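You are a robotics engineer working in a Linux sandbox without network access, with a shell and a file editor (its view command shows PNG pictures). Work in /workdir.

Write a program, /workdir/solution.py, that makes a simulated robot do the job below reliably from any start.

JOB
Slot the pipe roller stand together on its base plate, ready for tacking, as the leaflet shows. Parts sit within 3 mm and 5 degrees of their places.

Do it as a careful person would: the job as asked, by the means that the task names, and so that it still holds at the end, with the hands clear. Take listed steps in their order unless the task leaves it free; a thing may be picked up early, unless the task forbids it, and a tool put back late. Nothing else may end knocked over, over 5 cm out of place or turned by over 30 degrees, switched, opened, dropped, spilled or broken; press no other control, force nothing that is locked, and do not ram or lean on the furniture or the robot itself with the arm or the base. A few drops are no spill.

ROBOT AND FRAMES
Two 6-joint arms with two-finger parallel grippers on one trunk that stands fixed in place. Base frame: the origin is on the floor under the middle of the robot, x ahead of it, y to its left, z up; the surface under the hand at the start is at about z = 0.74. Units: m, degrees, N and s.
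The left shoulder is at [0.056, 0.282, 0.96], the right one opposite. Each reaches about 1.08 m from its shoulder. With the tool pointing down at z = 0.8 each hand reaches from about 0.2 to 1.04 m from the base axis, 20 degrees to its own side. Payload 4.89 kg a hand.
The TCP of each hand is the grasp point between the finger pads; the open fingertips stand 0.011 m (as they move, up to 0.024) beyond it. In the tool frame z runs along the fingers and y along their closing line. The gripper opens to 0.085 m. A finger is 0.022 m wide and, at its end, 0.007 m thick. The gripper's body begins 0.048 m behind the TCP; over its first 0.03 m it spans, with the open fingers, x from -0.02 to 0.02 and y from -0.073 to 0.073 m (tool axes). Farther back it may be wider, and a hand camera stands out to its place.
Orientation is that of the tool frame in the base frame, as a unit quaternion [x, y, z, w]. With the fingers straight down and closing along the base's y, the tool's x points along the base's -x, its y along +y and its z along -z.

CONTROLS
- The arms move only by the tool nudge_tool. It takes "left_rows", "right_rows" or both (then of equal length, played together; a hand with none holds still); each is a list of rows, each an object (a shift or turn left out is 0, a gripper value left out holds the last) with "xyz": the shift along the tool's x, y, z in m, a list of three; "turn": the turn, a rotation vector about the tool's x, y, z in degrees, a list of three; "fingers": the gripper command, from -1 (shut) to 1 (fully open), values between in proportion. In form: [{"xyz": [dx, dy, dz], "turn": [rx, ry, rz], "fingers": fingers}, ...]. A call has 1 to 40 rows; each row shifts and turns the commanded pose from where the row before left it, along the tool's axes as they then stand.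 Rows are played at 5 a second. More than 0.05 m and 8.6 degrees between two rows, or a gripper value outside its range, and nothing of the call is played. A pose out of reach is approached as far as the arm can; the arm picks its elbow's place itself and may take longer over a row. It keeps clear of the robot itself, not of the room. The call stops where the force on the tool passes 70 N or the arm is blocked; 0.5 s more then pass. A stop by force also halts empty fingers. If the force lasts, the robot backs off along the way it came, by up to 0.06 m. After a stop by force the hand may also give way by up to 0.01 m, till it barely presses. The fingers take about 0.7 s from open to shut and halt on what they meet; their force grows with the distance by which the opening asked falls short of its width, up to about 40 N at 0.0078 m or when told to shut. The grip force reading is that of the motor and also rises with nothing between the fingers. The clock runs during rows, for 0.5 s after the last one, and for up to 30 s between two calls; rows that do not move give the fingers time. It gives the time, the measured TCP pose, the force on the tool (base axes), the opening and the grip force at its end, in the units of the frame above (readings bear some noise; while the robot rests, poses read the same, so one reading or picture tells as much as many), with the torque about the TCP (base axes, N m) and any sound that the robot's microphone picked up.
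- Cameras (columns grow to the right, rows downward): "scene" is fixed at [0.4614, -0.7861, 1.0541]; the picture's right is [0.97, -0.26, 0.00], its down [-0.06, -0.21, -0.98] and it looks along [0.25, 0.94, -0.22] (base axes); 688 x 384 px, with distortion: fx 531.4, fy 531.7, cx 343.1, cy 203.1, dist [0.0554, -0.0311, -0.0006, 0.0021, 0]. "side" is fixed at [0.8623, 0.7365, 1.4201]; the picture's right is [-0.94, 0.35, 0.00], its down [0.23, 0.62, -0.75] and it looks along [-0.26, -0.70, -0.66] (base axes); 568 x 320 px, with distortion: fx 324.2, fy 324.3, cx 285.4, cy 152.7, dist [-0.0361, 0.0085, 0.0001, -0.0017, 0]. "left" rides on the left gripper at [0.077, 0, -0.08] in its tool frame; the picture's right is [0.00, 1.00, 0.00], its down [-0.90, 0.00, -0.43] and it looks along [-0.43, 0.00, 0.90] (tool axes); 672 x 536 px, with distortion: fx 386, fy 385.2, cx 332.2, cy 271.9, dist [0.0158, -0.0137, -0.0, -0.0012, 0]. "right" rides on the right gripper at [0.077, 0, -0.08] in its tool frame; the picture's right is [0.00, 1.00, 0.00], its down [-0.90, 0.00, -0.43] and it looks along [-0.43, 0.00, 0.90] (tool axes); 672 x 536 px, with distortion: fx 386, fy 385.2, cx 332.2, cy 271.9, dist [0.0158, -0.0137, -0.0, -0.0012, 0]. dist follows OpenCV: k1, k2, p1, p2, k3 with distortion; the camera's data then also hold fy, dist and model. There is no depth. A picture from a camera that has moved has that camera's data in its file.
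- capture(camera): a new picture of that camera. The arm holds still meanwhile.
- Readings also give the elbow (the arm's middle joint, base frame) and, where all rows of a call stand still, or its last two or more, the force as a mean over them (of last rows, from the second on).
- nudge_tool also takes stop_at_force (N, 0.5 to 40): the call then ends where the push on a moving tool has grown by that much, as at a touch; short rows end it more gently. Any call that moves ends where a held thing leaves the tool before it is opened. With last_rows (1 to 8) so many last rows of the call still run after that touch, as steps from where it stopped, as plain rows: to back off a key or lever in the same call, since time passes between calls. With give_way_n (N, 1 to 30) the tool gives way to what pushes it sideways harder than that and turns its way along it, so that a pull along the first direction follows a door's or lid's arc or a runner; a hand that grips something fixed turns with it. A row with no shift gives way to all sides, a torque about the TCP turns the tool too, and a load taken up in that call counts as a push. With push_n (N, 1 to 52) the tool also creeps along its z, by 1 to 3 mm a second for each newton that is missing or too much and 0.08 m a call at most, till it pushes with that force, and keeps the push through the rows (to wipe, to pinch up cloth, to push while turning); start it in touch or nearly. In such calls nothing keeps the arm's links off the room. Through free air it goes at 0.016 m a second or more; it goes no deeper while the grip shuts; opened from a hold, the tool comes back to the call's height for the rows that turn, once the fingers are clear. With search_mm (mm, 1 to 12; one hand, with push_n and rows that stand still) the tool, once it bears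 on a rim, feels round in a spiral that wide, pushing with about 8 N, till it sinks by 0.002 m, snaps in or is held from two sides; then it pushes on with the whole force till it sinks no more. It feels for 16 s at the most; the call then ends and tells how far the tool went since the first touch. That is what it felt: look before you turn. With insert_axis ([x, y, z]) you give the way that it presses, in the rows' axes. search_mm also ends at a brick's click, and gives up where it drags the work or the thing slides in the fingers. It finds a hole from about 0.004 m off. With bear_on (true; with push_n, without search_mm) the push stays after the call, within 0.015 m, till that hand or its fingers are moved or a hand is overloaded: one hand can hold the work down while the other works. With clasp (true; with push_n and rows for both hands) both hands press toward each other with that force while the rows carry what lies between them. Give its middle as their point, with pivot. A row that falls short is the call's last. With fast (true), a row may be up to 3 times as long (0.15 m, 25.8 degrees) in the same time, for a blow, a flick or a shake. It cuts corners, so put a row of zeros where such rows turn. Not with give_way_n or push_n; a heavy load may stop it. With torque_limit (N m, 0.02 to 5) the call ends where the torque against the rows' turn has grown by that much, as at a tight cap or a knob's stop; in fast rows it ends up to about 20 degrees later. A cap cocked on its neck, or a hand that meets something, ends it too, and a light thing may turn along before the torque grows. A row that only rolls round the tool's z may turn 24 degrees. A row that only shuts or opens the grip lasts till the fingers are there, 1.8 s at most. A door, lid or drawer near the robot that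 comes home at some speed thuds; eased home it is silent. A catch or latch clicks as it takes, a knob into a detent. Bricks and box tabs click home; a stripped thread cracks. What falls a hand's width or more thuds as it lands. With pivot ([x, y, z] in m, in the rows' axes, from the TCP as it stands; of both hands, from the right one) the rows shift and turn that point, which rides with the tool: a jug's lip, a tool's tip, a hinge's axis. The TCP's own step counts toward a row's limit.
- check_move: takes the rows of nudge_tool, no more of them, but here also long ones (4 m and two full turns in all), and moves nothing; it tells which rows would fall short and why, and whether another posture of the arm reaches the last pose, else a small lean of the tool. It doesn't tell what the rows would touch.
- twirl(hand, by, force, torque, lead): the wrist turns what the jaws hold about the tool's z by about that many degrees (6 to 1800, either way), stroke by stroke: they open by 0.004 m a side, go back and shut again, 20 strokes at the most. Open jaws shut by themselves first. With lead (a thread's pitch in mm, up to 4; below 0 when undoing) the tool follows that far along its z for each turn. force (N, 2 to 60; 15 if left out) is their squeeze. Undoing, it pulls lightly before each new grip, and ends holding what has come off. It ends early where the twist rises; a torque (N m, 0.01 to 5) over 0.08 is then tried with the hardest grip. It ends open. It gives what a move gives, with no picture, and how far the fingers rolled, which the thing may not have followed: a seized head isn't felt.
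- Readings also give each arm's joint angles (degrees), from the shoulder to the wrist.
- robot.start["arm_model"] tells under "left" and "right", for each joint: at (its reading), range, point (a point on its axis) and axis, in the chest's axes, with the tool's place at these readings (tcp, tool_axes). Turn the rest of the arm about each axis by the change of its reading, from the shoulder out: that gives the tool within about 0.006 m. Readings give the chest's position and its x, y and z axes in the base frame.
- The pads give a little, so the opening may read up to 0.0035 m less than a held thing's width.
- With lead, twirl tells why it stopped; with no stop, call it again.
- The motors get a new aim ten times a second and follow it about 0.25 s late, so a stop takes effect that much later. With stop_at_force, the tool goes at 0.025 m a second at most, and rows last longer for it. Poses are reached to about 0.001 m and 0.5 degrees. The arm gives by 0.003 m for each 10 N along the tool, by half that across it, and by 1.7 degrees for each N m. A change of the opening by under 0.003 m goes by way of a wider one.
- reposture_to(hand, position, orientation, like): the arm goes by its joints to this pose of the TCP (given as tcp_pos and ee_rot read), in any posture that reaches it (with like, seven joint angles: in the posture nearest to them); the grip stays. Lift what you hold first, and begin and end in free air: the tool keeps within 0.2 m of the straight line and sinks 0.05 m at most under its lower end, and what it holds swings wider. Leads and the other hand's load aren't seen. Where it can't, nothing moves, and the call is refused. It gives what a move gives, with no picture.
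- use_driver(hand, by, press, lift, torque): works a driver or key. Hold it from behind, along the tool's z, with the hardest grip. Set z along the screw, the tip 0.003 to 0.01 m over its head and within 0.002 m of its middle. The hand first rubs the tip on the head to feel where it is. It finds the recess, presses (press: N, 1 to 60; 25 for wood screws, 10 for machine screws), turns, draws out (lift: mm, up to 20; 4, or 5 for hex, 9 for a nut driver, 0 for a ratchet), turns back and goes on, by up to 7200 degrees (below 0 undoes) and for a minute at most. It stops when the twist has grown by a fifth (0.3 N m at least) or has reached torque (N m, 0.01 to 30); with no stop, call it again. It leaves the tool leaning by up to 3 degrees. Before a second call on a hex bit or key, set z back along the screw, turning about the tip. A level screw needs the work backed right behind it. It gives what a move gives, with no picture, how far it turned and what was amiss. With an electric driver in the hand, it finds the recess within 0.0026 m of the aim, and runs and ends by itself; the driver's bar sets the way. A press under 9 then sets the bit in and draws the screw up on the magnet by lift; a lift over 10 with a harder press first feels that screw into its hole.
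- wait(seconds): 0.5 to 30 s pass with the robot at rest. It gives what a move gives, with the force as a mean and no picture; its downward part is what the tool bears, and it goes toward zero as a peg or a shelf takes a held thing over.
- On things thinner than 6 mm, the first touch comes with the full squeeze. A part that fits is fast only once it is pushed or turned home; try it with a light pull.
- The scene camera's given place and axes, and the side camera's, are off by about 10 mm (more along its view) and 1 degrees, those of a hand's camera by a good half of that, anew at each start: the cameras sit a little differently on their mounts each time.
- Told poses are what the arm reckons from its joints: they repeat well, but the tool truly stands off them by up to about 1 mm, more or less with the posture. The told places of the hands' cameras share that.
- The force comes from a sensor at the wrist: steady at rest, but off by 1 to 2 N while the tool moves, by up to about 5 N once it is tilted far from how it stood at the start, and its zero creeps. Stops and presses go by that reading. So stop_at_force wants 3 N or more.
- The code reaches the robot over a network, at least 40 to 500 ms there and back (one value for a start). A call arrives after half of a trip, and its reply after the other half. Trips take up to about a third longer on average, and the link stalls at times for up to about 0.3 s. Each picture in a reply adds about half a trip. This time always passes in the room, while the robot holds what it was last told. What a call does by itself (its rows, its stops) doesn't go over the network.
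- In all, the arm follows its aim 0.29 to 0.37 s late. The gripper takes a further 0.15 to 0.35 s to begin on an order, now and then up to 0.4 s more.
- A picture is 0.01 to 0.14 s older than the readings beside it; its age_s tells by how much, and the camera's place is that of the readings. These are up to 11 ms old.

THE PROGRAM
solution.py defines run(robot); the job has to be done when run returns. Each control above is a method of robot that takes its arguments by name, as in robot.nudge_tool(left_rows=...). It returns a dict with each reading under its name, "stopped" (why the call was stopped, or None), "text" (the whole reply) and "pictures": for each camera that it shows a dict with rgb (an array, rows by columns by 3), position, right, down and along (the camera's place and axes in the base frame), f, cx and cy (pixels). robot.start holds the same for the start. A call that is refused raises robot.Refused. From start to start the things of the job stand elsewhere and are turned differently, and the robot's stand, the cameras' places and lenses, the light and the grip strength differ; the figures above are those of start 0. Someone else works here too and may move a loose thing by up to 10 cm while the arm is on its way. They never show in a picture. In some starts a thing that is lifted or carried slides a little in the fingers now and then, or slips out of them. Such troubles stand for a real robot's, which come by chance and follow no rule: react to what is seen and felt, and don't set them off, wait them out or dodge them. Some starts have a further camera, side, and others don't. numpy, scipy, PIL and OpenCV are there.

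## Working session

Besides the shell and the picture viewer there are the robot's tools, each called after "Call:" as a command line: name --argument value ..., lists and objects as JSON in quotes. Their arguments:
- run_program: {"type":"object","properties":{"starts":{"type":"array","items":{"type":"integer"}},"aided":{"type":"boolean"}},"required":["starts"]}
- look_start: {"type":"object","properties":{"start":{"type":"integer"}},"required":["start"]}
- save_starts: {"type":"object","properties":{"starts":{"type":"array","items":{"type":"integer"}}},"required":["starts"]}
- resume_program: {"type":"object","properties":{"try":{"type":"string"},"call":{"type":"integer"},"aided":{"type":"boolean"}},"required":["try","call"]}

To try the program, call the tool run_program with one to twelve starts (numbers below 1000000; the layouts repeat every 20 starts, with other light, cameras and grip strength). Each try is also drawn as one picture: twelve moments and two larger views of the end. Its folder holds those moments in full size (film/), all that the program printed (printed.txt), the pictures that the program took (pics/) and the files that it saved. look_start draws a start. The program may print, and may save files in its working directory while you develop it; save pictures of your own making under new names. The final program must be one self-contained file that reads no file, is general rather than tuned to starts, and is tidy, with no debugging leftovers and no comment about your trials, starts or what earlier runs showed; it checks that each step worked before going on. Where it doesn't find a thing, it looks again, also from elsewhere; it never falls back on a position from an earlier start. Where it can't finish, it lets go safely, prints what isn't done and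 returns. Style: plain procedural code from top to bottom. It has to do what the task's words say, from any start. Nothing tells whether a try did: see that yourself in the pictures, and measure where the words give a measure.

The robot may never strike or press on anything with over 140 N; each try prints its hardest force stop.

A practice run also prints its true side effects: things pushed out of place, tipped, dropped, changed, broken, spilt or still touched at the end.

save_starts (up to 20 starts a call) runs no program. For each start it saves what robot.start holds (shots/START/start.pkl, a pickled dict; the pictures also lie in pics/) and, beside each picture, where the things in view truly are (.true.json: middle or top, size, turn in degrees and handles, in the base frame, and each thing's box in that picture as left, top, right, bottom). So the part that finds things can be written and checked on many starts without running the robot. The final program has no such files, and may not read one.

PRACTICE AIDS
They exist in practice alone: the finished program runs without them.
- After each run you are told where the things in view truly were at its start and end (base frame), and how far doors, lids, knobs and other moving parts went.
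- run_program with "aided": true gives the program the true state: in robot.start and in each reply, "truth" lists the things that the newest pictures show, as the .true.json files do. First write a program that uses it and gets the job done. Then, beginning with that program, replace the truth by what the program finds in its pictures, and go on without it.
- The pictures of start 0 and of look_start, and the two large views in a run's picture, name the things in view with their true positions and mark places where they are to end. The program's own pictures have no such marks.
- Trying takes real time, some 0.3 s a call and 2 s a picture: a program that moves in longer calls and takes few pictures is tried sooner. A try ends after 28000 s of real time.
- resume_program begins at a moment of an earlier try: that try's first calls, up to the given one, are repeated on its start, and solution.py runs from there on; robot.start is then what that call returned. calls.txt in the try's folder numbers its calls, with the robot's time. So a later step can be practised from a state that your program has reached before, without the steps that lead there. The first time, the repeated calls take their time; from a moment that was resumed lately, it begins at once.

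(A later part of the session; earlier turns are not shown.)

View /tmp/a.png

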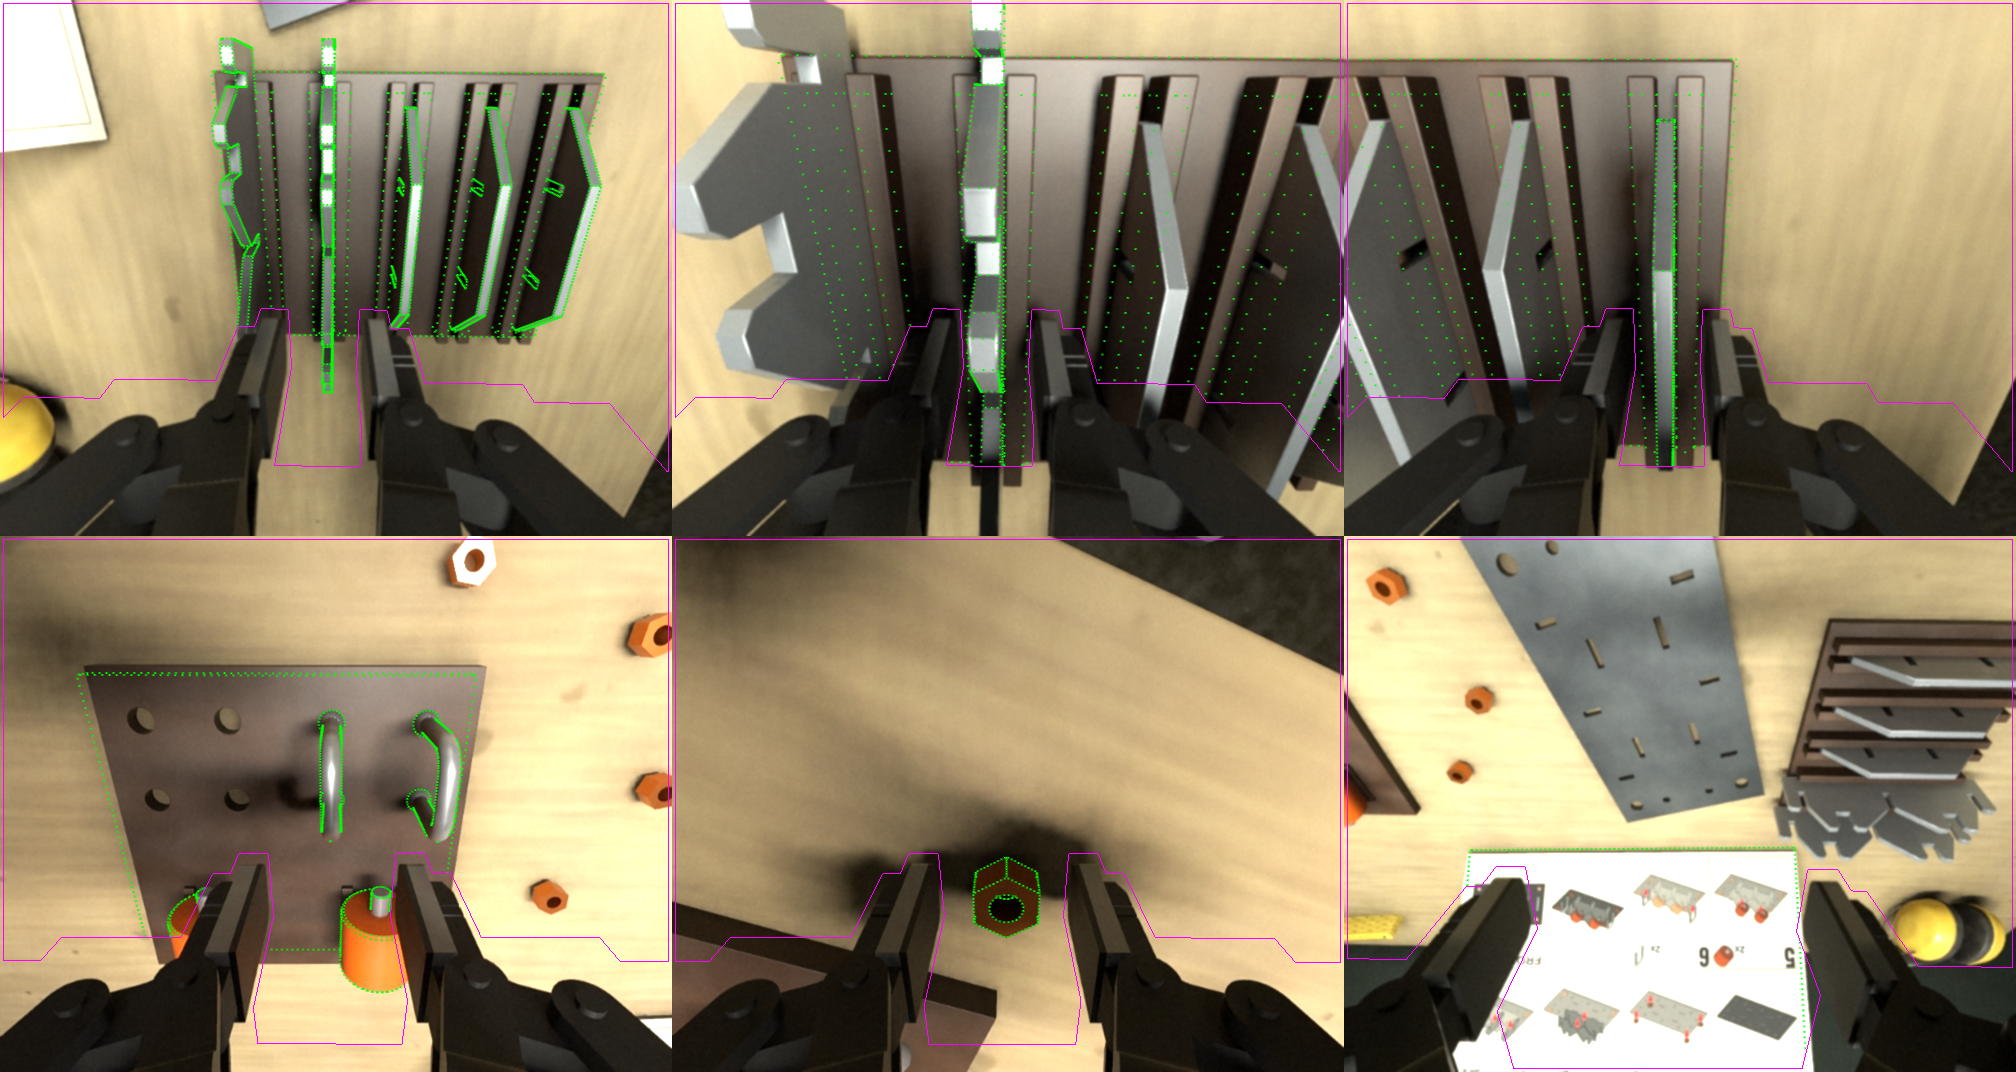

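```bash
cd /workdir; ls; ls dev runs; wc -l dev/*.py; cat dev/p1_shapes.py dev/p2_see.py
```

```text
dev
layouts.txt
pics
runs
shots
solution.py
start0
dev:
base.py
geo.py
lib.py
mont.py
p1_shapes.py
p2_see.py
p3_arm.py
t1.py
t_cal.py
t_cal2.py
t_dim.py
t_dim2.py

runs:
002_start0
003_start0
004_start0
005_start0
006_start0
006_start3
006_start9
007_start0
   43 dev/base.py
   23 dev/geo.py
   28 dev/lib.py
    9 dev/mont.py
  166 dev/p1_shapes.py
  136 dev/p2_see.py
  220 dev/p3_arm.py
   21 dev/t1.py
   33 dev/t_cal.py
   16 dev/t_cal2.py
   38 dev/t_dim.py
    7 dev/t_dim2.py
  740 total
"""Slots the pipe roller stand together: nuts, cheeks, webs, rollers, handles."""
import cv2
import numpy as np
from scipy.optimize import least_squares
from scipy.spatial.transform import Rotation

MM = 0.001


# ---------------------------------------------------------------- poses

def pose(x=0.0, y=0.0, z=0.0, yaw=0.0, pitch=0.0, roll=0.0):
    """A 4 x 4 pose from metres and degrees."""
    T = np.eye(4)
    T[:3, :3] = Rotation.from_euler("ZYX", [yaw, pitch, roll], degrees=True).as_matrix()
    T[:3, 3] = x, y, z
    return T


def from_vector(v):
    """The pose (or stack of poses) of a shift and a rotation vector."""
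    v = np.asarray(v, float)
    T = np.zeros(v.shape[:-1] + (4, 4))
    T[..., :3, :3] = Rotation.from_rotvec(v[..., 3:]).as_matrix()
    T[..., :3, 3] = v[..., :3]
    T[..., 3, 3] = 1
    return T


def to_vector(T):
    return np.r_[T[:3, 3], Rotation.from_matrix(T[:3, :3]).as_rotvec()]


def spread(x, y, z, rx, ry, rz):
    """Uncertainties of a pose, from millimetres and degrees."""
    return np.r_[np.array([x, y, z]) * MM, np.radians([rx, ry, rz])]


def inv(T):
    return np.linalg.inv(T)


def apply(T, points):
    return np.asarray(points) @ T[:3, :3].T + T[:3, 3]


def unit(v):
    return v / np.maximum(np.linalg.norm(v, axis=-1, keepdims=True), 1e-12)


def yaw_of(T):
    return np.degrees(np.arctan2(T[1, 0], T[0, 0]))


def lean_of(T):
    return np.degrees(np.arccos(np.clip(T[2, 2], -1, 1)))


def raised(T, height):
    return pose(z=height) @ T


def gap(A, B):
    """Distance (m) and angle (degrees) between two poses."""
    v = to_vector(inv(A) @ B)
    return np.linalg.norm(v[:3]), np.degrees(np.linalg.norm(v[3:]))


# ---------------------------------------------------------------- the parts' shapes (drawn in mm)

def box(x, y, length, width):
    return np.array([[-1, -1], [1, -1], [1, 1], [-1, 1]]) * [length / 2, width / 2] + [x, y]


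def ring(x, y, diameter, corners=16, turn=0.0):
    a = np.radians(turn) + np.arange(corners) * 2 * np.pi / corners
    return np.c_[np.cos(a), np.sin(a)] * diameter / 2 + [x, y]


def mirrored(half):
    half = np.array(half, float)
    return np.vstack([half, half[::-1] * [-1, 1]])


def prism(outline, low, high, holes=(), frame=np.eye(4), step=2.5):
    """An outline extruded along the frame's z: a raster to block sight lines, and its edges."""
    corner = outline.min(0)
    raster = np.zeros(np.ceil((outline.max(0) - corner) * 4).astype(int)[::-1] + 1, np.uint8)
    solid = {"frame": frame, "raster": raster,
             "low": np.r_[corner, low] * MM, "high": np.r_[outline.max(0), high] * MM}
    points, tangents, outward = [], [], []
    for k, loop in enumerate([outline] + [hole[::-1] for hole in holes]):
        cv2.fillPoly(raster, [np.round((loop - corner) * 4).astype(np.int32)], int(k == 0))
        if step is None:
            return solid
        sides = np.roll(loop, -1, 0) - loop
        for start, side, before in zip(loop, sides, np.roll(sides, 1, 0)):
            length = np.linalg.norm(side)
            count = max(1, round(length / step))
            tangent = np.r_[side / length, 0]
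            normal = np.array([tangent[1], -tangent[0], 0])
            for level, face in ((low, -1), (high, 1)):
                for i in range(count):
                    points.append(np.r_[start + side * (i + 0.5) / count, level])
                    tangents.append(tangent)
                    outward.append(normal + [0, 0, face])
            if unit(before) @ tangent[:2] < 0.87:
                count = max(2, round((high - low) / step))
                for i in range(count):
                    points.append(np.r_[start, low + (high - low) * (i + 0.5) / count])
                    tangents.append([0, 0, 1])
                    outward.append(normal + np.r_[unit(before)[::-1] * [1, -1], 0])
    return dict(solid, points=apply(frame, np.array(points) * MM),
                tangents=np.array(tangents) @ frame[:3, :3].T,
                outward=unit(np.array(outward)) @ frame[:3, :3].T)


def tube(path, diameter, step=2.5):
    """A round bar along a path; its outline depends on where it is seen from."""
    path = np.array(path, float)
    points, tangents = [], []
    for a, b in zip(path[:-1], path[1:]):
        count = max(1, round(np.linalg.norm(b - a) / step))
        points += [a + (b - a) * (i + 0.5) / count for i in range(count)]
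        tangents += [unit(b - a)] * count
    return {"axis": np.array(points) * MM, "tangents": np.array(tangents), "radius": diameter / 2 * MM}


UPRIGHT = pose(roll=90)
ENDWISE = pose(pitch=90)
NUT_HOLES = [(x, y) for x in (-122, 122) for y in (-59, 59)]
PLATE_HOLES = ([ring(x, y, 14.4) for x, y in NUT_HOLES]
               + [ring(x, y, 8.8, 12) for x in (-122, 122) for y in (-24, 24)]
               + [box(x, y, 24.7, 5.7) for x in (-48, 48) for y in (-28, 28)]
               + [box(x, y, 5.7, 16.7) for x in (-80, 0, 80) for y in (-54, 54)])
CHEEK = mirrored([(36, 0), (36, -5.6), (37.4, -7), (58.6, -7), (60, -5.6), (60, 0), (95, 0), (95, 41),
                  (92, 44), (85.4, 44), (82.9, 41), (82.9, 21.7), (77.1, 21.7), (77.1, 41), (74.6, 44),
                  (64, 68), (57, 68), (54.5, 64), (54.5, 49), (41.5, 49), (41.5, 64), (39, 68),
                  (32.5, 68), (5.4, 44), (2.9, 41), (2.9, 21.7)])
WEB = mirrored([(23.1, 0), (25.1, 2.7), (25.1, 22.3), (30.9, 22.3), (30.9, 2.7), (32.9, 0), (46, 0),
                (46, -5.6), (47.4, -7), (60.6, -7), (62, -5.6), (62, 0), (68, 0), (68, 10), (36, 44)])
LOOP = mirrored([(24, 7)] + [(10 + 14 * np.cos(a), 41 + 14 * np.sin(a)) for a in np.linspace(0, np.pi / 2, 9)])

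# Every part's origin is on the level where it seats, with z up and y the way that the fingers close on it.
SHAPES = {
    "plate": [prism(box(0, 0, 290, 160), -8, 0, PLATE_HOLES, step=4)],
    "nut": [prism(ring(0, 0, 21.94, 6), 0, 11, [ring(0, 0, 10, 24)], step=1.2),
            prism(ring(0, 0, 13.6, 24), -4, 0, [ring(0, 0, 10, 24)])],
    "cheek": [prism(CHEEK, -2.5, 2.5, frame=UPRIGHT, step=1.7)],
    "web": [prism(WEB, -2.5, 2.5, frame=UPRIGHT, step=1.7)],
    "roller": [prism(ring(0, 0, 50, 48), -21.5, 21.5, frame=ENDWISE),
               prism(ring(0, 0, 47, 48), -23, 23, frame=ENDWISE),
               prism(ring(0, 0, 12, 24), -37.5, 37.5, frame=ENDWISE),
               tube([(-21.5, 0, 0), (21.5, 0, 0)], 50, 1.5),
               tube([(23, 0, 0), (37, 0, 0)], 12, 1), tube([(-37, 0, 0), (-23, 0, 0)], 12, 1)],
    "handle": [tube([(x, 0, z) for x, z in LOOP], 10, 1.5),
               prism(np.vstack([mirrored([(28, 0), (28, 46), (23, 55), (14, 59)]),
                                mirrored([(20, 0), (20, 44), (13, 51)])[::-1]]), -3.5, 3.5,
                     frame=UPRIGHT, step=None)]
              + [prism(ring(x, 0, 15, 24), 0, 2) for x in (-24, 24)]
              + [tube([(x, 0, -6.5), (x, 0, -0.5)], 8, 1) for x in (-24, 24)],
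    "rack": [prism(box(0, 0, 170, 212), -10, 0, step=4)]
            + [prism(box(0, 42 * i + side, 150, 8), 0, 12, step=6) for i in range(-2, 3) for side in (-7, 7)],
    "board": [prism(box(0, 0, 200, 220), -12, 0, step=4)],
    "leaflet": [prism(box(0, 164, 420, 328), -150, 0, frame=pose(roll=54), step=6)],
}


# ---------------------------------------------------------------- fitting shapes to pictures

def project(view, points):
    """Pixels of points in the base frame."""
    c = (points - view["camera"][:3, 3]) @ view["camera"][:3, :3]
    depth = np.maximum(c[..., 2], 0.01)
    x, y = np.clip(c[..., 0] / depth, -1.5, 1.5), np.clip(c[..., 1] / depth, -1.5, 1.5)
    fx, fy, cx, cy, k1, k2, p1, p2, k3 = view["lens"]
    r = np.minimum(x * x + y * y, 1.6)
    s = 1 + r * (k1 + r * (k2 + r * k3))
    return np.stack([fx * (x * s + 2 * p1 * x * y + p2 * (r + 2 * x * x)) + cx,
                     fy * (y * s + p1 * (r + 2 * y * y) + 2 * p2 * x * y) + cy], -1)


def hidden(eye, points, things):
    """Which points lie behind one of the things, given as (kind, pose), as seen from the eye."""
    blocked = np.zeros(len(points), bool)
    for kind, T in things:
        for solid in SHAPES[kind]:
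            if "raster" not in solid:
                continue
            back = inv(T @ solid["frame"])
            start = apply(back, points)
            ray = apply(back, eye) - start
            ray[np.abs(ray) < 1e-9] = 1e-9
            a, b = (solid["low"] - start) / ray, (solid["high"] - start) / ray
            near = np.maximum(np.minimum(a, b).max(1), 0)
            far = np.minimum(np.maximum(a, b).min(1), 1)
            hit = np.flatnonzero((near < far) & ~blocked)
            t = near[hit, None] + (far - near)[hit, None] * np.linspace(0.02, 0.98, 24)
            cell = (start[hit, None, :2] + t[..., None] * ray[hit, None, :2] - solid["low"][:2]) * 4 / MM
            cell = np.round(cell).astype(int)
            blocked[hit] = solid["raster"][cell[..., 1], cell[..., 0]].any(1)
    return blocked


def visible_edges(view, kind, T, others=()):
    """Points and tangents, in the part's frame, of those of its edges that the view shows."""
    eye = view["camera"][:3, 3]
    points, tangents, outward = [], [], []
    for solid in SHAPES[kind]:
        if "axis" in solid:
            side = unit(np.cross(solid["tangents"], solid["axis"] - apply(inv(T), eye)))
            for sign in (-1, 1):
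                points.append(solid["axis"] + sign * solid["radius"] * side)
                tangents.append(solid["tangents"])
                outward.append(sign * side)
        elif "points" in solid:
            points.append(solid["points"])
            tangents.append(solid["tangents"])
            outward.append(solid["outward"])
    points, tangents, outward = np.vstack(points), np.vstack(tangents), np.vstack(outward)
    keep = in_view(view, apply(T, points))
    points, tangents, outward = points[keep], tangents[keep], outward[keep]
    keep = ~hidden(eye, apply(T, points + 0.4 * MM * outward), [(kind, T)] + list(others))
    return points[keep], tangents[keep]


def lookup(image, pixels, outside=0):
    pixels = pixels.astype(np.float32)
    flat = pixels.reshape(len(pixels), -1, 2)
    values = cv2.remap(image, flat[..., 0], flat[..., 1], cv2.INTER_LINEAR, borderValue=outside)
    return values.reshape(pixels.shape[:-1] + image.shape[2:])


def in_view(view, points):
    return lookup(view["free"], project(view, points)) > 0.99


def picture_normals(view, points, tangents):
    pixels = project(view, points)
    along = unit(project(view, points + 0.2 * MM * tangents) - pixels)
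    return pixels, along[:, ::-1] * [1, -1]


def edge_profiles(view, pixels, normals, reach):
    """Edge strength along each normal, in half-pixel steps out to the reach."""
    offsets = np.arange(-2 * reach - 1, 2 * reach + 2) / 2
    along = normals[:, ::-1] * [1, -1]
    grid = (pixels[:, None, None] + offsets[None, :, None, None] * normals[:, None, None]
            + np.array([-1.2, 0, 1.2])[None, None, :, None] * along[:, None, None])
    values = lookup(view["image"], grid).mean(2)
    slope = np.linalg.norm(values[:, 2:] - values[:, :-2], axis=2)
    free = lookup(view["free"], grid[:, 1:-1, 1]) > 0.99
    return offsets[1:-1], slope * free / lookup(view["level"], pixels, 255)[:, None]


def nearest_edges(view, pixels, normals, width):
    """For each model point, the offset to the picture's likeliest edge and how clear that is."""
    offsets, strength = edge_profiles(view, pixels, normals, int(2.5 * width + 2))
    left, middle, right = strength[:, :-2], strength[:, 1:-1], strength[:, 2:]
    peak = (middle > left) & (middle >= right) & (left > 0) & (right > 0)
    clear = peak * middle ** 2 / (middle ** 2 + view["faint"] ** 2)
    rows = np.arange(len(pixels))
    best = (clear * middle ** 0.3 * np.exp(-0.5 * (offsets[1:-1] / width) ** 2)).argmax(1)
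    left, middle, right = left[rows, best], middle[rows, best], right[rows, best]
    fine = 0.25 * (right - left) / np.maximum(2 * middle - left - right, 1e-9)
    return offsets[1:-1][best] + np.clip(fine, -0.25, 0.25), clear[rows, best]


def refine(views, kind, T, doubt, others=(), widths=(4, 3, 2, 1.5, 1, 1), prior=None):
    """Fits a part's pose to its edges. doubt: how far it may lie from the prior, in its own axes.

    Returns the pose, the share of its edges that were found, and the fit's information matrix.
    """
    prior = T if prior is None else prior
    doubt = np.maximum(doubt, 1e-7)
    share, information = 0.0, np.zeros((6, 6))
    for k, width in enumerate(widths):
        if k % 2 == 0:
            edges = [visible_edges(view, kind, T, others) for view in views]
        rows, offsets, weights = [], [], []
        for view, (points, tangents) in zip(views, edges):
            if len(points) < 6:
                continue
            pixels, normals = picture_normals(view, apply(T, points), tangents @ T[:3, :3].T)
            offset, clear = nearest_edges(view, pixels, normals, width)
            moved = [project(view, apply(T @ from_vector(step), points)) for step in 1e-5 * np.eye(6)]
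            rows.append(((np.array(moved) - pixels) * normals).sum(2).T / 1e-5)
            offsets.append(offset)
            weights.append(clear)
        if not rows:
            break
        J, offset, clear = np.vstack(rows), np.concatenate(offsets), np.concatenate(weights)
        step = np.zeros(6)
        for _ in range(4):
            miss = offset - J @ step
            weight = clear / (1 + (miss / (0.7 * width)) ** 2) ** 2 / (1.5 * width) ** 2
            information = J.T @ (J * weight[:, None])
            step = np.linalg.solve(information + np.diag(doubt ** -2),
                                   J.T @ (weight * offset) - to_vector(inv(prior) @ T) / doubt ** 2)
        T = T @ from_vector(step)
        share = float(np.mean(clear * (np.abs(offset - J @ step) < 1.2)))
    return T, share, information
```

```bash
cd /workdir; cat dev/p3_arm.py dev/lib.py dev/t1.py; cat layouts.txt | head -80
```

```text
# ---------------------------------------------------------------- the arms

HANDS = ("left", "right")
DOWN = pose(pitch=180)
FULL_OPENING = 0.085
cell = {}


def tip_depth(opening):
    """How far the fingertips stand beyond the TCP at this opening."""
    return np.sqrt(0.057 ** 2 - (opening / 2 - 0.006) ** 2) - 0.0328


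def hand_blocks(opening):
    """The gripper as blocks in the tool frame, each as its least and greatest x, y and z."""
    half, tip = opening / 2 / MM, tip_depth(opening) / MM
    knuckle = 63 + 0.28 * half
    finger = [((-11, half, tip - 38), (11, half + 7, tip)),
              ((-8, half + 7, tip - 40), (8, half + 13.5, tip - 6)),
              ((-16, half + 1, tip - 50), (16, half + 33, tip - 40)),
              ((-20, 0.6 * half + 3, tip - 65), (20, (half + 36 + knuckle) / 2, tip - 50))]
    blocks = finger + [((a[0], -b[1], a[2]), (b[0], -a[1], b[2])) for a, b in finger]
    blocks += [((-20, -knuckle, -100), (20, knuckle, tip - 65)), ((-55, -20, -122), (-20, 20, -83)),
               ((-40, -40, -200), (40, 40, -100)), ((60, -20, -118), (100, 20, -80))]
    return np.array(blocks) * MM


def hand_points(opening):
    """Points over the outside of the gripper, in the tool frame."""
    points = []
    for k, (low, high) in enumerate(hand_blocks(opening)):
        spacing = 4.5 * MM if k in (0, 1, 4, 5) else 10 * MM
        axes = [np.linspace(a, b, int((b - a) / spacing) + 2) for a, b in zip(low, high)]
        grid = np.stack(np.meshgrid(*axes), -1).reshape(-1, 3)
        points.append(grid[((grid == low) | (grid == high)).any(1)])
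    return np.vstack(points)


def solve_arm(hand, targets):
    """Joint angles (degrees) for a stack of tool poses, and how much room each leaves to the arm's limits."""
    model = cell["robot"].start["arm_model"][hand]
    joints = [j for j, axis in enumerate(model["axis"]) if any(axis)]
    rest, limits = np.radians(model["at"])[joints], np.radians(model["range"])[joints]
    axes, points = unit(np.array(model["axis"])[joints]), np.array(model["point"])[joints]
    chest, home = np.eye(4), np.eye(4)
    chest[:3, :3] = np.transpose(cell["robot"].start["chest axes"])
    chest[:3, 3] = cell["robot"].start["chest position"]
    home[:3, :3], home[:3, 3] = np.transpose(model["tool_axes"]), model["tcp"]
    targets = inv(chest) @ np.reshape(targets, (-1, 4, 4))
    q = np.tile(rest, (len(targets), 1))
    turn = np.linalg.inv(home[:3, :3]) @ targets[:, :3, :3]
    q[:, -1] += np.arctan2(turn[:, 1, 0], turn[:, 0, 0]) * (axes[-1] @ home[:3, 2])
    for _ in range(24):
        T = np.tile(np.eye(4), (len(q), 1, 1))
        lines = []
        for j in range(len(joints)):
            lines.append((T[:, :3, :3] @ axes[j], T[:, :3, :3] @ points[j] + T[:, :3, 3]))
            screw = from_vector(np.c_[np.zeros((len(q), 3)), (q[:, j, None] - rest[j]) * axes[j]])
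            screw[:, :3, 3] = points[j] - screw[:, :3, :3] @ points[j]
            T = T @ screw
        T = T @ home
        twist = Rotation.from_matrix(targets[:, :3, :3] @ T[:, :3, :3].transpose(0, 2, 1)).as_rotvec()
        error = np.c_[targets[:, :3, 3] - T[:, :3, 3], twist]
        J = np.stack([np.c_[np.cross(axis, T[:, :3, 3] - point), axis] for axis, point in lines], 1)
        step = np.linalg.solve(J @ J.transpose(0, 2, 1) + 1e-4 * np.eye(6), J @ error[..., None])[..., 0]
        q += step / np.maximum(1, np.abs(step).max(1, keepdims=True) / 0.4)
        q[:, :-1] = np.clip(q[:, :-1], limits[:-1, 0] + 0.03, limits[:-1, 1])
    q[:, -1] = (q[:, -1] + np.pi) % (2 * np.pi) - np.pi
    room = np.degrees(np.minimum(q - limits[:, 0], limits[:, 1] - q))
    room[:, -1] = 5 * room[:, -1] + 10
    return np.degrees(q), np.where(np.linalg.norm(error, axis=1) < 1e-3, room.min(1), -1)


def within_reach(hand, T, room=22):
    """The pose, drawn in toward the shoulder as far as the arm needs."""
    inward = unit(np.r_[np.array(cell["robot"].start["arm_model"][hand]["point"][0][:2]) - T[:2, 3], 0])
    choices = np.array([pose(*(inward * shift)) @ T for shift in np.arange(0, 0.4, 0.01)])
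    return choices[np.argmax(solve_arm(hand, choices)[1] >= room)]


def tool(hand):
    T = np.eye(4)
    T[:3, :3] = Rotation.from_quat(cell["reading"][hand + "_ee_rot"]).as_matrix()
    T[:3, 3] = cell["reading"][hand + "_tcp_pos"]
    return T


def opening_of(hand):
    return cell["reading"][hand + "_gripper_width"]


def play(hand, rows, aim, **options):
    """Plays rows that end at the aim and keeps track of the commanded pose. Tells why they stopped, if so."""
    for first in range(0, len(rows), 40):
        cell["reading"] = cell["robot"].nudge_tool(**{hand + "_rows": rows[first:first + 40]}, **options)
        if cell["reading"]["stopped"]:
            break
    distance, angle = gap(aim, tool(hand))
    astray = cell["reading"]["stopped"] or distance > 1.5 * MM or angle > 0.8
    cell["aim"][hand] = aim @ from_vector(to_vector(inv(aim) @ tool(hand)) * (1 if astray else 0.25))
    return cell["reading"]["stopped"]


def swing_and_yaw(T):
    """Splits a tool's orientation into its lean from straight down and its turn about the vertical."""
    axis = np.cross([0, 0, -1], T[:3, 2])
    swing = unit(axis) * np.arccos(np.clip(-T[2, 2], -1, 1))
    return swing, yaw_of(from_vector(np.r_[0, 0, 0, -swing]) @ T @ DOWN)


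def move(hand, target, step=0.035, **options):
    """Moves the tool in a straight line, easing in and out, and rolls the way that the wrist allows."""
    start = cell["aim"][hand]
    (swing0, yaw0), (swing1, yaw1) = swing_and_yaw(start), swing_and_yaw(target)
    turn = (yaw1 - yaw0 + 180) % 360 - 180
    if abs(turn) > 20 or gap(start, target)[0] > 0.1:
        angles = solve_arm(hand, target)[0][0]
        now = cell["reading"][hand + "_joint angles"]
        wrist = (angles[-1] - now[-1] - angles[0] + now[0]) * (1 if hand == "left" else -1)
        turn += 360 * round((wrist - turn) / 360)
    shift = target[:3, 3] - start[:3, 3]
    count = max(np.linalg.norm(shift) / step, (abs(turn) + np.degrees(np.linalg.norm(swing1 - swing0))) / 8)
    pace = np.ones(int(count) + 1)
    if not options:
        pace = np.r_[0.3, 0.7, pace[1:], 0.6, 0.3, 0.1, 0] if count > 0.5 else np.r_[1, 0]
    rows, before = [], start
    for s in np.cumsum(pace) / pace.sum():
        T = from_vector(np.r_[start[:3, 3] + s * shift, swing0 + s * (swing1 - swing0)])
        T = T @ pose(yaw=yaw0 + s * turn) @ DOWN
        row = to_vector(inv(before) @ T)
        rows.append({"xyz": row[:3].tolist(), "turn": np.degrees(row[3:]).tolist()})
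        before = T
    return play(hand, rows, target, **options)


def set_fingers(hand, opening):
    rows = [{"fingers": float(np.clip(2 * opening / FULL_OPENING - 1, -1, 1))}]
    play(hand, rows, cell["aim"][hand])
    return opening_of(hand)


def at_height(T, z):
    return raised(T, z - T[2, 3])


def travel(hand, target):
    """Goes up until clear of the parts, across, and down to the target."""
    other = HANDS[hand == "left"]
    if not cell["parked"][other]:
        park(other)
    cell["parked"][hand] = False
    cross(hand, target)


def cross(hand, target):
    start, safe = cell["aim"][hand], cell["table"] + 0.17
    distance, angle = gap(at_height(start, 0), at_height(target, 0))
    if distance > 0.015 or angle > 10:
        if start[2, 3] < safe - 0.01:
            move(hand, within_reach(hand, at_height(start, safe), 12))
        if target[2, 3] < safe - 0.01:
            move(hand, within_reach(hand, at_height(target, safe), 12))
    move(hand, target)


def park(hand):
    """Takes a hand out of the other's way."""
    cross(hand, pose(0.45, 0.5 if hand == "left" else -0.5, cell["table"] + 0.28) @ DOWN)
    cell["parked"][hand] = True


# ---------------------------------------------------------------- the hand cameras

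def camera_of(picture):
    T = np.eye(4)
    T[:3, :3] = Rotation.from_matrix(np.c_[picture["right"], picture["down"], picture["along"]]).as_matrix()
    T[:3, 3] = picture["position"]
    return T


def make_view(hand, picture, T, opening):
    """A hand camera's picture with its tool pose, ready for fitting."""
    image = cv2.GaussianBlur(picture["rgb"].astype(np.float32), (0, 0), 0.7)
    view = {"hand": hand, "tool": T, "opening": opening, "image": image, "faint": 0.06,
            "lens": [picture["f"], picture.get("fy", picture["f"]), picture["cx"], picture["cy"],
                     *picture.get("dist", np.zeros(5))],
            "level": cv2.GaussianBlur(image.mean(2), (0, 0), 5) + 12}
    place_camera(view)
    return view


def place_camera(view):
    """Sets a view's camera from the best known mount, and masks the fingers out."""
    hand = view["hand"]
    view["camera"] = view["tool"] @ cell["mount"][hand]
    margin = (0.7 if cell["calibrated"][hand] else 9) * MM
    free = np.zeros(view["level"].shape, np.uint8)
    free[3:-3, 3:-3] = 1
    for low, high in hand_blocks(view["opening"])[:9]:
        low = np.maximum(low - margin, [-1, -1, -0.075])
        corners = np.stack(np.meshgrid(*zip(low, high + margin)), -1).reshape(-1, 3)
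        pixels = project(view, apply(view["tool"], corners))
        cv2.fillConvexPoly(free, cv2.convexHull(pixels.round().astype(np.int32)), 0)
    view["free"] = free.astype(np.float32)


def look(hand):
    picture = cell["robot"].capture(camera=hand)["pictures"][hand]
    return make_view(hand, picture, tool(hand), opening_of(hand))


def begin(robot):
    cell.clear()
    cell.update(robot=robot, reading=robot.start, table=0.74)
    cell["aim"] = {hand: tool(hand) for hand in HANDS}
    cell["mount"] = {hand: inv(tool(hand)) @ camera_of(robot.start["pictures"][hand]) for hand in HANDS}
    cell["calibrated"] = dict.fromkeys(HANDS, False)
    cell["parked"] = dict.fromkeys(HANDS, False)
import glob,pickle,json,time,types,os
for _f in sorted(glob.glob(os.path.dirname(os.path.abspath(__file__))+'/p[0-9]_*.py')): exec(compile(open(_f).read(),_f,'exec'))
np.set_printoptions(precision=2, suppress=True, linewidth=200)
def start(s):
    r=types.SimpleNamespace(start=pickle.load(open(f'/workdir/shots/{s}/start.pkl','rb'))); begin(r); return r
def truth(s):
    seen={}
    for f in glob.glob(f'/workdir/shots/{s}/pics/*.true.json'):
        for t in json.load(open(f))['things']: seen[(t['name'],tuple(t['centre']))]=t
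    return [seen[k] for k in sorted(seen)]
def draw(v,things,others=(),sc=1,im=None,gain=1):
    if im is None: im=cv2.resize(np.clip(v['image'][...,::-1]*gain,0,255).astype(np.uint8),None,fx=sc,fy=sc,interpolation=cv2.INTER_CUBIC)
    for i,(kind,T) in enumerate(things):
        P,_=visible_edges(v,kind,T,list(others)+things[:i]+things[i+1:])
        for u in (project(v,apply(T,P))+.5)*sc-.5: cv2.circle(im,tuple(np.round(u*16).astype(int)),6,(0,255,0),-1,cv2.LINE_AA,4)
    for c in cv2.findContours(cv2.resize(v['free'],None,fx=sc,fy=sc).round().astype(np.uint8),cv2.RETR_LIST,1)[0]: cv2.polylines(im,[c],True,(255,0,255),1)
    return im
def sheet(ims,cols,f='/tmp/a.png'):
    h=max(i.shape[0] for i in ims); w=max(i.shape[1] for i in ims)
    ims=[np.pad(i,((0,h-i.shape[0]),(0,w-i.shape[1]),(0,0))) for i in ims]
    while len(ims)%cols: ims.append(np.zeros_like(ims[0]))
    cv2.imwrite(f,np.vstack([np.hstack(ims[i:i+cols]) for i in range(0,len(ims),cols)]))
CAL0={'left':[3.85,1.82,-3.54,0.15,-0.5,-0.54],'right':[0.69,2.31,5.27,0.79,-0.22,-0.03]}
def old(f,h):
    a=np.radians(25.5); M=np.eye(4); M[:3,:3]=np.array([[0,1,0],[-np.cos(a),0,-np.sin(a)],[-np.sin(a),0,np.cos(a)]]).T; M[:3,3]=0.077,0,-0.08
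    d=pickle.load(open('/workdir/runs/'+f+'.pkl','rb')); cell['reading']=d['r']
    cell['mount'][h]=M@from_vector(np.array(CAL0[h])*spread(1,1,1,1,1,1)); cell['calibrated'][h]=True
    return make_view(h,d['pic'],tool(h),opening_of(h))
from lib import *
start(0)
t0=time.time(); print(solve_arm('left',[pose(0.752,0.35,0.795,90)@DOWN,pose(0.65,0.15,0.98)@DOWN,pose(0.95,0.0,0.8)@DOWN,pose(.6,.3,.9,-170)@DOWN]),time.time()-t0)
print(solve_arm('right',[pose(0.639,0.106,0.938,-130)@DOWN,pose(0.639,0.106,0.938,130)@DOWN]))
ims=[]
def show(f,h,things,fit=True,d=spread(2,2,1,1,1,2)):
    v=old(f,h); out=[]
    for i,(k,T) in enumerate(things):
        if fit and k not in('board','rack','leaflet'):
            U,sh,I=refine([v],k,T,d,things[:i]+things[i+1:]); print(f,k,to_vector(inv(T)@U)/spread(1,1,1,1,1,1),round(sh,2)); T=U
        out.append((k,T))
    ims.append(draw(v,out,gain=1.3))
rack=[('rack',pose(0.71,0.35,0.75,90))]+[('web',pose(x,0.35,0.757,90)) for x in(.626,.668,.71)]+[('cheek',pose(x,.35,.757,90)) for x in(.752,.794)]
board=[('board',pose(0.705,-0.26,0.752))]+[('roller',pose(.77,y,.777)) for y in(-.199,-.309)]+[('handle',pose(.655,y,.752)) for y in(-.175,-.23)]
show('004_start0/cheek_above','left',rack)
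show('004_start0/cheek_open','left',[rack[0],rack[4]])
show('004_start0/web_open','left',rack[:2])
show('004_start0/handle_above','right',board)
show('004_start0/nut_open','right',[('nut',pose(.5515,-.16,.744,21))])
show('002_start0/a0','left',[('leaflet',pose(0.987-0.0965,0.095-0.0034,.74,-88))])
sheet(ims,3)
--- 0 ['scene', 'right', 'left', 'side'] [0.5594, 0.2719, 0.9947] [0.5243, -0.1979, 1.0615] [-0.0, -0.0001, 0.9601] [1.0, 0.0, 0.0] [0.0, 1.0, 0.0, 0.0]
   coppered weld nut [0.551, -0.16, 0.747] [0.019, 0.022, 0.015] -69.0 0 [0.74, 0.755] 
   coppered weld nut [0.584, -0.056, 0.747] [0.019, 0.022, 0.015] 146.0 0 [0.74, 0.755] 
   coppered weld nut [0.674, -0.023, 0.747] [0.019, 0.022, 0.015] -108.0 0 [0.74, 0.755] 
   coppered weld nut [0.757, -0.073, 0.747] [0.019, 0.022, 0.015] -86.0 0 [0.74, 0.755] 
   cross web [0.626, 0.35, 0.775] [0.136, 0.005, 0.051] -90.0 0 [0.75, 0.801] 
   cross web [0.668, 0.35, 0.775] [0.136, 0.005, 0.051] -90.0 0 [0.75, 0.801] 
   cross web [0.71, 0.35, 0.775] [0.136, 0.005, 0.051] -90.0 0 [0.75, 0.801] 
   loop handle [0.655, -0.23, 0.779] [0.015, 0.063, 0.069] -90.0 0 [0.745, 0.814] 
   loop handle [0.655, -0.175, 0.779] [0.015, 0.063, 0.069] -90.0 0 [0.745, 0.814] 
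   notched side cheek [0.752, 0.35, 0.787] [0.19, 0.005, 0.075] -90.0 0 [0.75, 0.825] 
   notched side cheek [0.794, 0.35, 0.787] [0.19, 0.005, 0.075] -90.0 0 [0.75, 0.825] 
   orange roller [0.77, -0.309, 0.777] [0.05, 0.05, 0.076] -90.0 90 [0.751, 0.803] 
   orange roller [0.77, -0.199, 0.777] [0.05, 0.05, 0.076] -90.0 90 [0.751, 0.803] 
   slotted base plate [0.669, 0.126, 0.744] [0.29, 0.16, 0.008] 17.0 0 [0.74, 0.748] 
--- 1 ['scene', 'right', 'left', 'side'] [0.589, 0.2583, 1.0675] [0.5822, -0.2394, 1.0828] [-0.0001, -0.0001, 0.9602] [1.0, 0.0, 0.0] [0.001, 1.0, 0.001, -0.001]
   coppered weld nut [0.653, -0.373, 0.747] [0.019, 0.022, 0.015] -37.0 0 [0.74, 0.755] 
   coppered weld nut [0.825, -0.449, 0.747] [0.019, 0.022, 0.015] 171.0 0 [0.74, 0.755] 
   coppered weld nut [0.911, -0.378, 0.747] [0.019, 0.022, 0.015] -150.0 0 [0.74, 0.755] 
   coppered weld nut [0.932, -0.091, 0.747] [0.019, 0.022, 0.015] -68.0 0 [0.74, 0.755] 
   cross web [0.726, 0.35, 0.775] [0.136, 0.005, 0.051] -90.0 0 [0.75, 0.801] 
   cross web [0.768, 0.35, 0.775] [0.136, 0.005, 0.051] -90.0 0 [0.75, 0.801] 
   cross web [0.81, 0.35, 0.775] [0.136, 0.005, 0.051] -90.0 0 [0.75, 0.801] 
   loop handle [0.755, -0.23, 0.779] [0.015, 0.063, 0.069] -90.0 0 [0.745, 0.814] 
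   loop handle [0.755, -0.175, 0.779] [0.015, 0.063, 0.069] -90.0 0 [0.745, 0.814] 
   notched side cheek [0.852, 0.35, 0.787] [0.19, 0.005, 0.075] -90.0 0 [0.75, 0.825] 
   notched side cheek [0.894, 0.35, 0.787] [0.19, 0.005, 0.075] -90.0 0 [0.75, 0.825] 
   orange roller [0.87, -0.309, 0.777] [0.05, 0.05, 0.076] -90.0 90 [0.751, 0.803] 
   orange roller [0.87, -0.199, 0.777] [0.05, 0.05, 0.076] -90.0 90 [0.751, 0.803] 
   slotted base plate [0.804, 0.062, 0.744] [0.29, 0.16, 0.008] 20.0 0 [0.74, 0.748] 
--- 2 ['scene', 'right', 'left', 'side'] [0.5444, 0.2711, 1.0465] [0.5389, -0.1526, 1.055] [-0.0001, -0.0, 0.9599] [1.0, 0.0, 0.0] [0.0, 1.0, 0.0, 0.0]
   coppered weld nut [0.61, -0.284, 0.747] [0.019, 0.022, 0.015] -132.0 0 [0.74, 0.755] 
   coppered weld nut [0.759, -0.051, 0.755] [0.019, 0.022, 0.015] -33.0 0 [0.748, 0.763] 
   coppered weld nut [0.809, 0.04, 0.755] [0.019, 0.022, 0.015] -14.0 0 [0.748, 0.763] 
   coppered weld nut [0.938, -0.135, 0.747] [0.019, 0.022, 0.015] -83.0 0 [0.74, 0.755] 
   cross web [0.676, 0.4, 0.775] [0.136, 0.005, 0.051] -90.0 0 [0.75, 0.801] 
   cross web [0.718, 0.4, 0.775] [0.136, 0.005, 0.051] -90.0 0 [0.75, 0.801] 
   cross web [0.76, 0.4, 0.775] [0.136, 0.005, 0.051] -90.0 0 [0.75, 0.801] 
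   loop handle [0.705, -0.18, 0.779] [0.015, 0.063, 0.069] -90.0 0 [0.745, 0.814] 
   loop handle [0.705, -0.125, 0.779] [0.015, 0.063, 0.069] -90.0 0 [0.745, 0.814] 
   notched side cheek [0.802, 0.4, 0.787] [0.19, 0.005, 0.075] -90.0 0 [0.75, 0.825] 
   notched side cheek [0.844, 0.4, 0.787] [0.19, 0.005, 0.075] -90.0 0 [0.75, 0.825] 
   orange roller [0.82, -0.259, 0.777] [0.05, 0.05, 0.076] -90.0 90 [0.751, 0.803] 
   orange roller [0.82, -0.149, 0.777] [0.05, 0.05, 0.076] -90.0 90 [0.751, 0.803] 
   slotted base plate [0.779, 0.103, 0.744] [0.29, 0.16, 0.008] -71.0 0 [0.74, 0.748] 
--- 3 ['scene', 'right', 'left', 'side'] [0.6019, 0.1973, 1.0166] [0.5888, -0.3006, 1.0086] [-0.0, -0.0, 0.9598] [1.0, 0.0004, 0.0] [0.0, 1.0, 0.0, 0.0]
   coppered weld nut [0.556, -0.268, 0.747] [0.019, 0.022, 0.015] 131.0 0 [0.74, 0.755] 
   coppered weld nut [0.812, -0.446, 0.747] [0.019, 0.022, 0.015] 138.0 0 [0.74, 0.755] 
   coppered weld nut [0.83, -0.127, 0.747] [0.019, 0.022, 0.015] -31.0 0 [0.74, 0.755] 
   coppered weld nut [0.898, -0.28, 0.747] [0.019, 0.022, 0.015] -153.0 0 [0.74, 0.755] 
   cross web [0.676, 0.35, 0.775] [0.136, 0.005, 0.051] -90.0 0 [0.75, 0.801] 
   cross web [0.718, 0.35, 0.775] [0.136, 0.005, 0.051] -90.0 0 [0.75, 0.801] 
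   cross web [0.76, 0.35, 0.775] [0.136, 0.005, 0.051] -90.0 0 [0.75, 0.801] 
   loop handle [0.705, -0.23, 0.779] [0.015, 0.063, 0.069] -90.0 0 [0.745, 0.814] 
   loop handle [0.705, -0.175, 0.779] [0.015, 0.063, 0.069] -90.0 0 [0.745, 0.814] 
   notched side cheek [0.802, 0.35, 0.787] [0.19, 0.005, 0.075] -90.0 0 [0.75, 0.825] 
   notched side cheek [0.844, 0.35, 0.787] [0.19, 0.005, 0.075] -90.0 0 [0.75, 0.825] 
   orange roller [0.82, -0.309, 0.777] [0.05, 0.05, 0.076] -90.0 90 [0.751, 0.803] 
   orange roller [0.82, -0.199, 0.777] [0.05, 0.05, 0.076] -90.0 90 [0.751, 0.803] 
   slotted base plate [0.701, 0.067, 0.744] [0.29, 0.16, 0.008] -98.0 0 [0.74, 0.748] 
--- 4 ['scene', 'right', 'left', 'side'] [0.5526, 0.0947, 1.0232] [0.5446, -0.3068, 1.0164] [0.0001, 0.0001, 0.96] [1.0, 0.0004, 0.0] [-0.002, 1.0, -0.001, 0.0]
   coppered weld nut [0.502, -0.328, 0.747] [0.019, 0.022, 0.015] 0.0 0 [0.74, 0.755] 
   coppered weld nut [0.521, -0.119, 0.747] [0.019, 0.022, 0.015] 122.0 0 [0.74, 0.755] 
   coppered weld nut [0.557, -0.481, 0.747] [0.019, 0.022, 0.015] 18.0 0 [0.74, 0.755] 
   coppered weld nut [0.853, -0.479, 0.747] [0.019, 0.022, 0.015] -47.0 0 [0.74, 0.755] 
   cross web [0.626, 0.3, 0.775] [0.136, 0.005, 0.051] -90.0 0 [0.75, 0.801] 
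   cross web [0.668, 0.3, 0.775] [0.136, 0.005, 0.051] -90.0 0 [0.75, 0.801] 
   cross web [0.71, 0.3, 0.775] [0.136, 0.005, 0.051] -90.0 0 [0.75, 0.801] 
   loop handle [0.655, -0.28, 0.779] [0.015, 0.063, 0.069] -90.0 0 [0.745, 0.814] 
   loop handle [0.655, -0.225, 0.779] [0.015, 0.063, 0.069] -90.0 0 [0.745, 0.814] 
   notched side cheek [0.752, 0.3, 0.787] [0.19, 0.005, 0.075] -90.0 0 [0.75, 0.825] 
   notched side cheek [0.794, 0.3, 0.787] [0.19, 0.005, 0.075] -90.0 0 [0.75, 0.825] 
   orange roller [0.77, -0.359, 0.777] [0.05, 0.05, 0.076] -90.0 90 [0.751, 0.803] 
   orange roller [0.77, -0.249, 0.777] [0.05, 0.05, 0.076] -90.0 90 [0.751, 0.803] 
   slotted base plate [0.657, 0.009, 0.744] [0.29, 0.16, 0.008] 90.0 0 [0.74, 0.748] 
--- 5 ['scene', 'right', 'left', 'side'] [0.6185, 0.1748, 1.0128] [0.6545, -0.4624, 0.989] [-0.0001, 0.0001, 0.9599] [1.0, 0.0004, 0.0] [-0.001, 1.0, 0.0, 0.0]
   coppered weld nut [0.772, 0.019, 0.755] [0.019, 0.022, 0.015] 52.0 0 [0.748, 0.763] 
   coppered weld nut [0.773, -0.498, 0.747] [0.019, 0.022, 0.015] 164.0 0 [0.74, 0.755] 
   coppered weld nut [0.857, -0.157, 0.747] [0.019, 0.022, 0.015] 66.0 0 [0.74, 0.755] 
   coppered weld nut [0.887, -0.323, 0.747] [0.019, 0.022, 0.015] 112.0 0 [0.74, 0.755] 
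```

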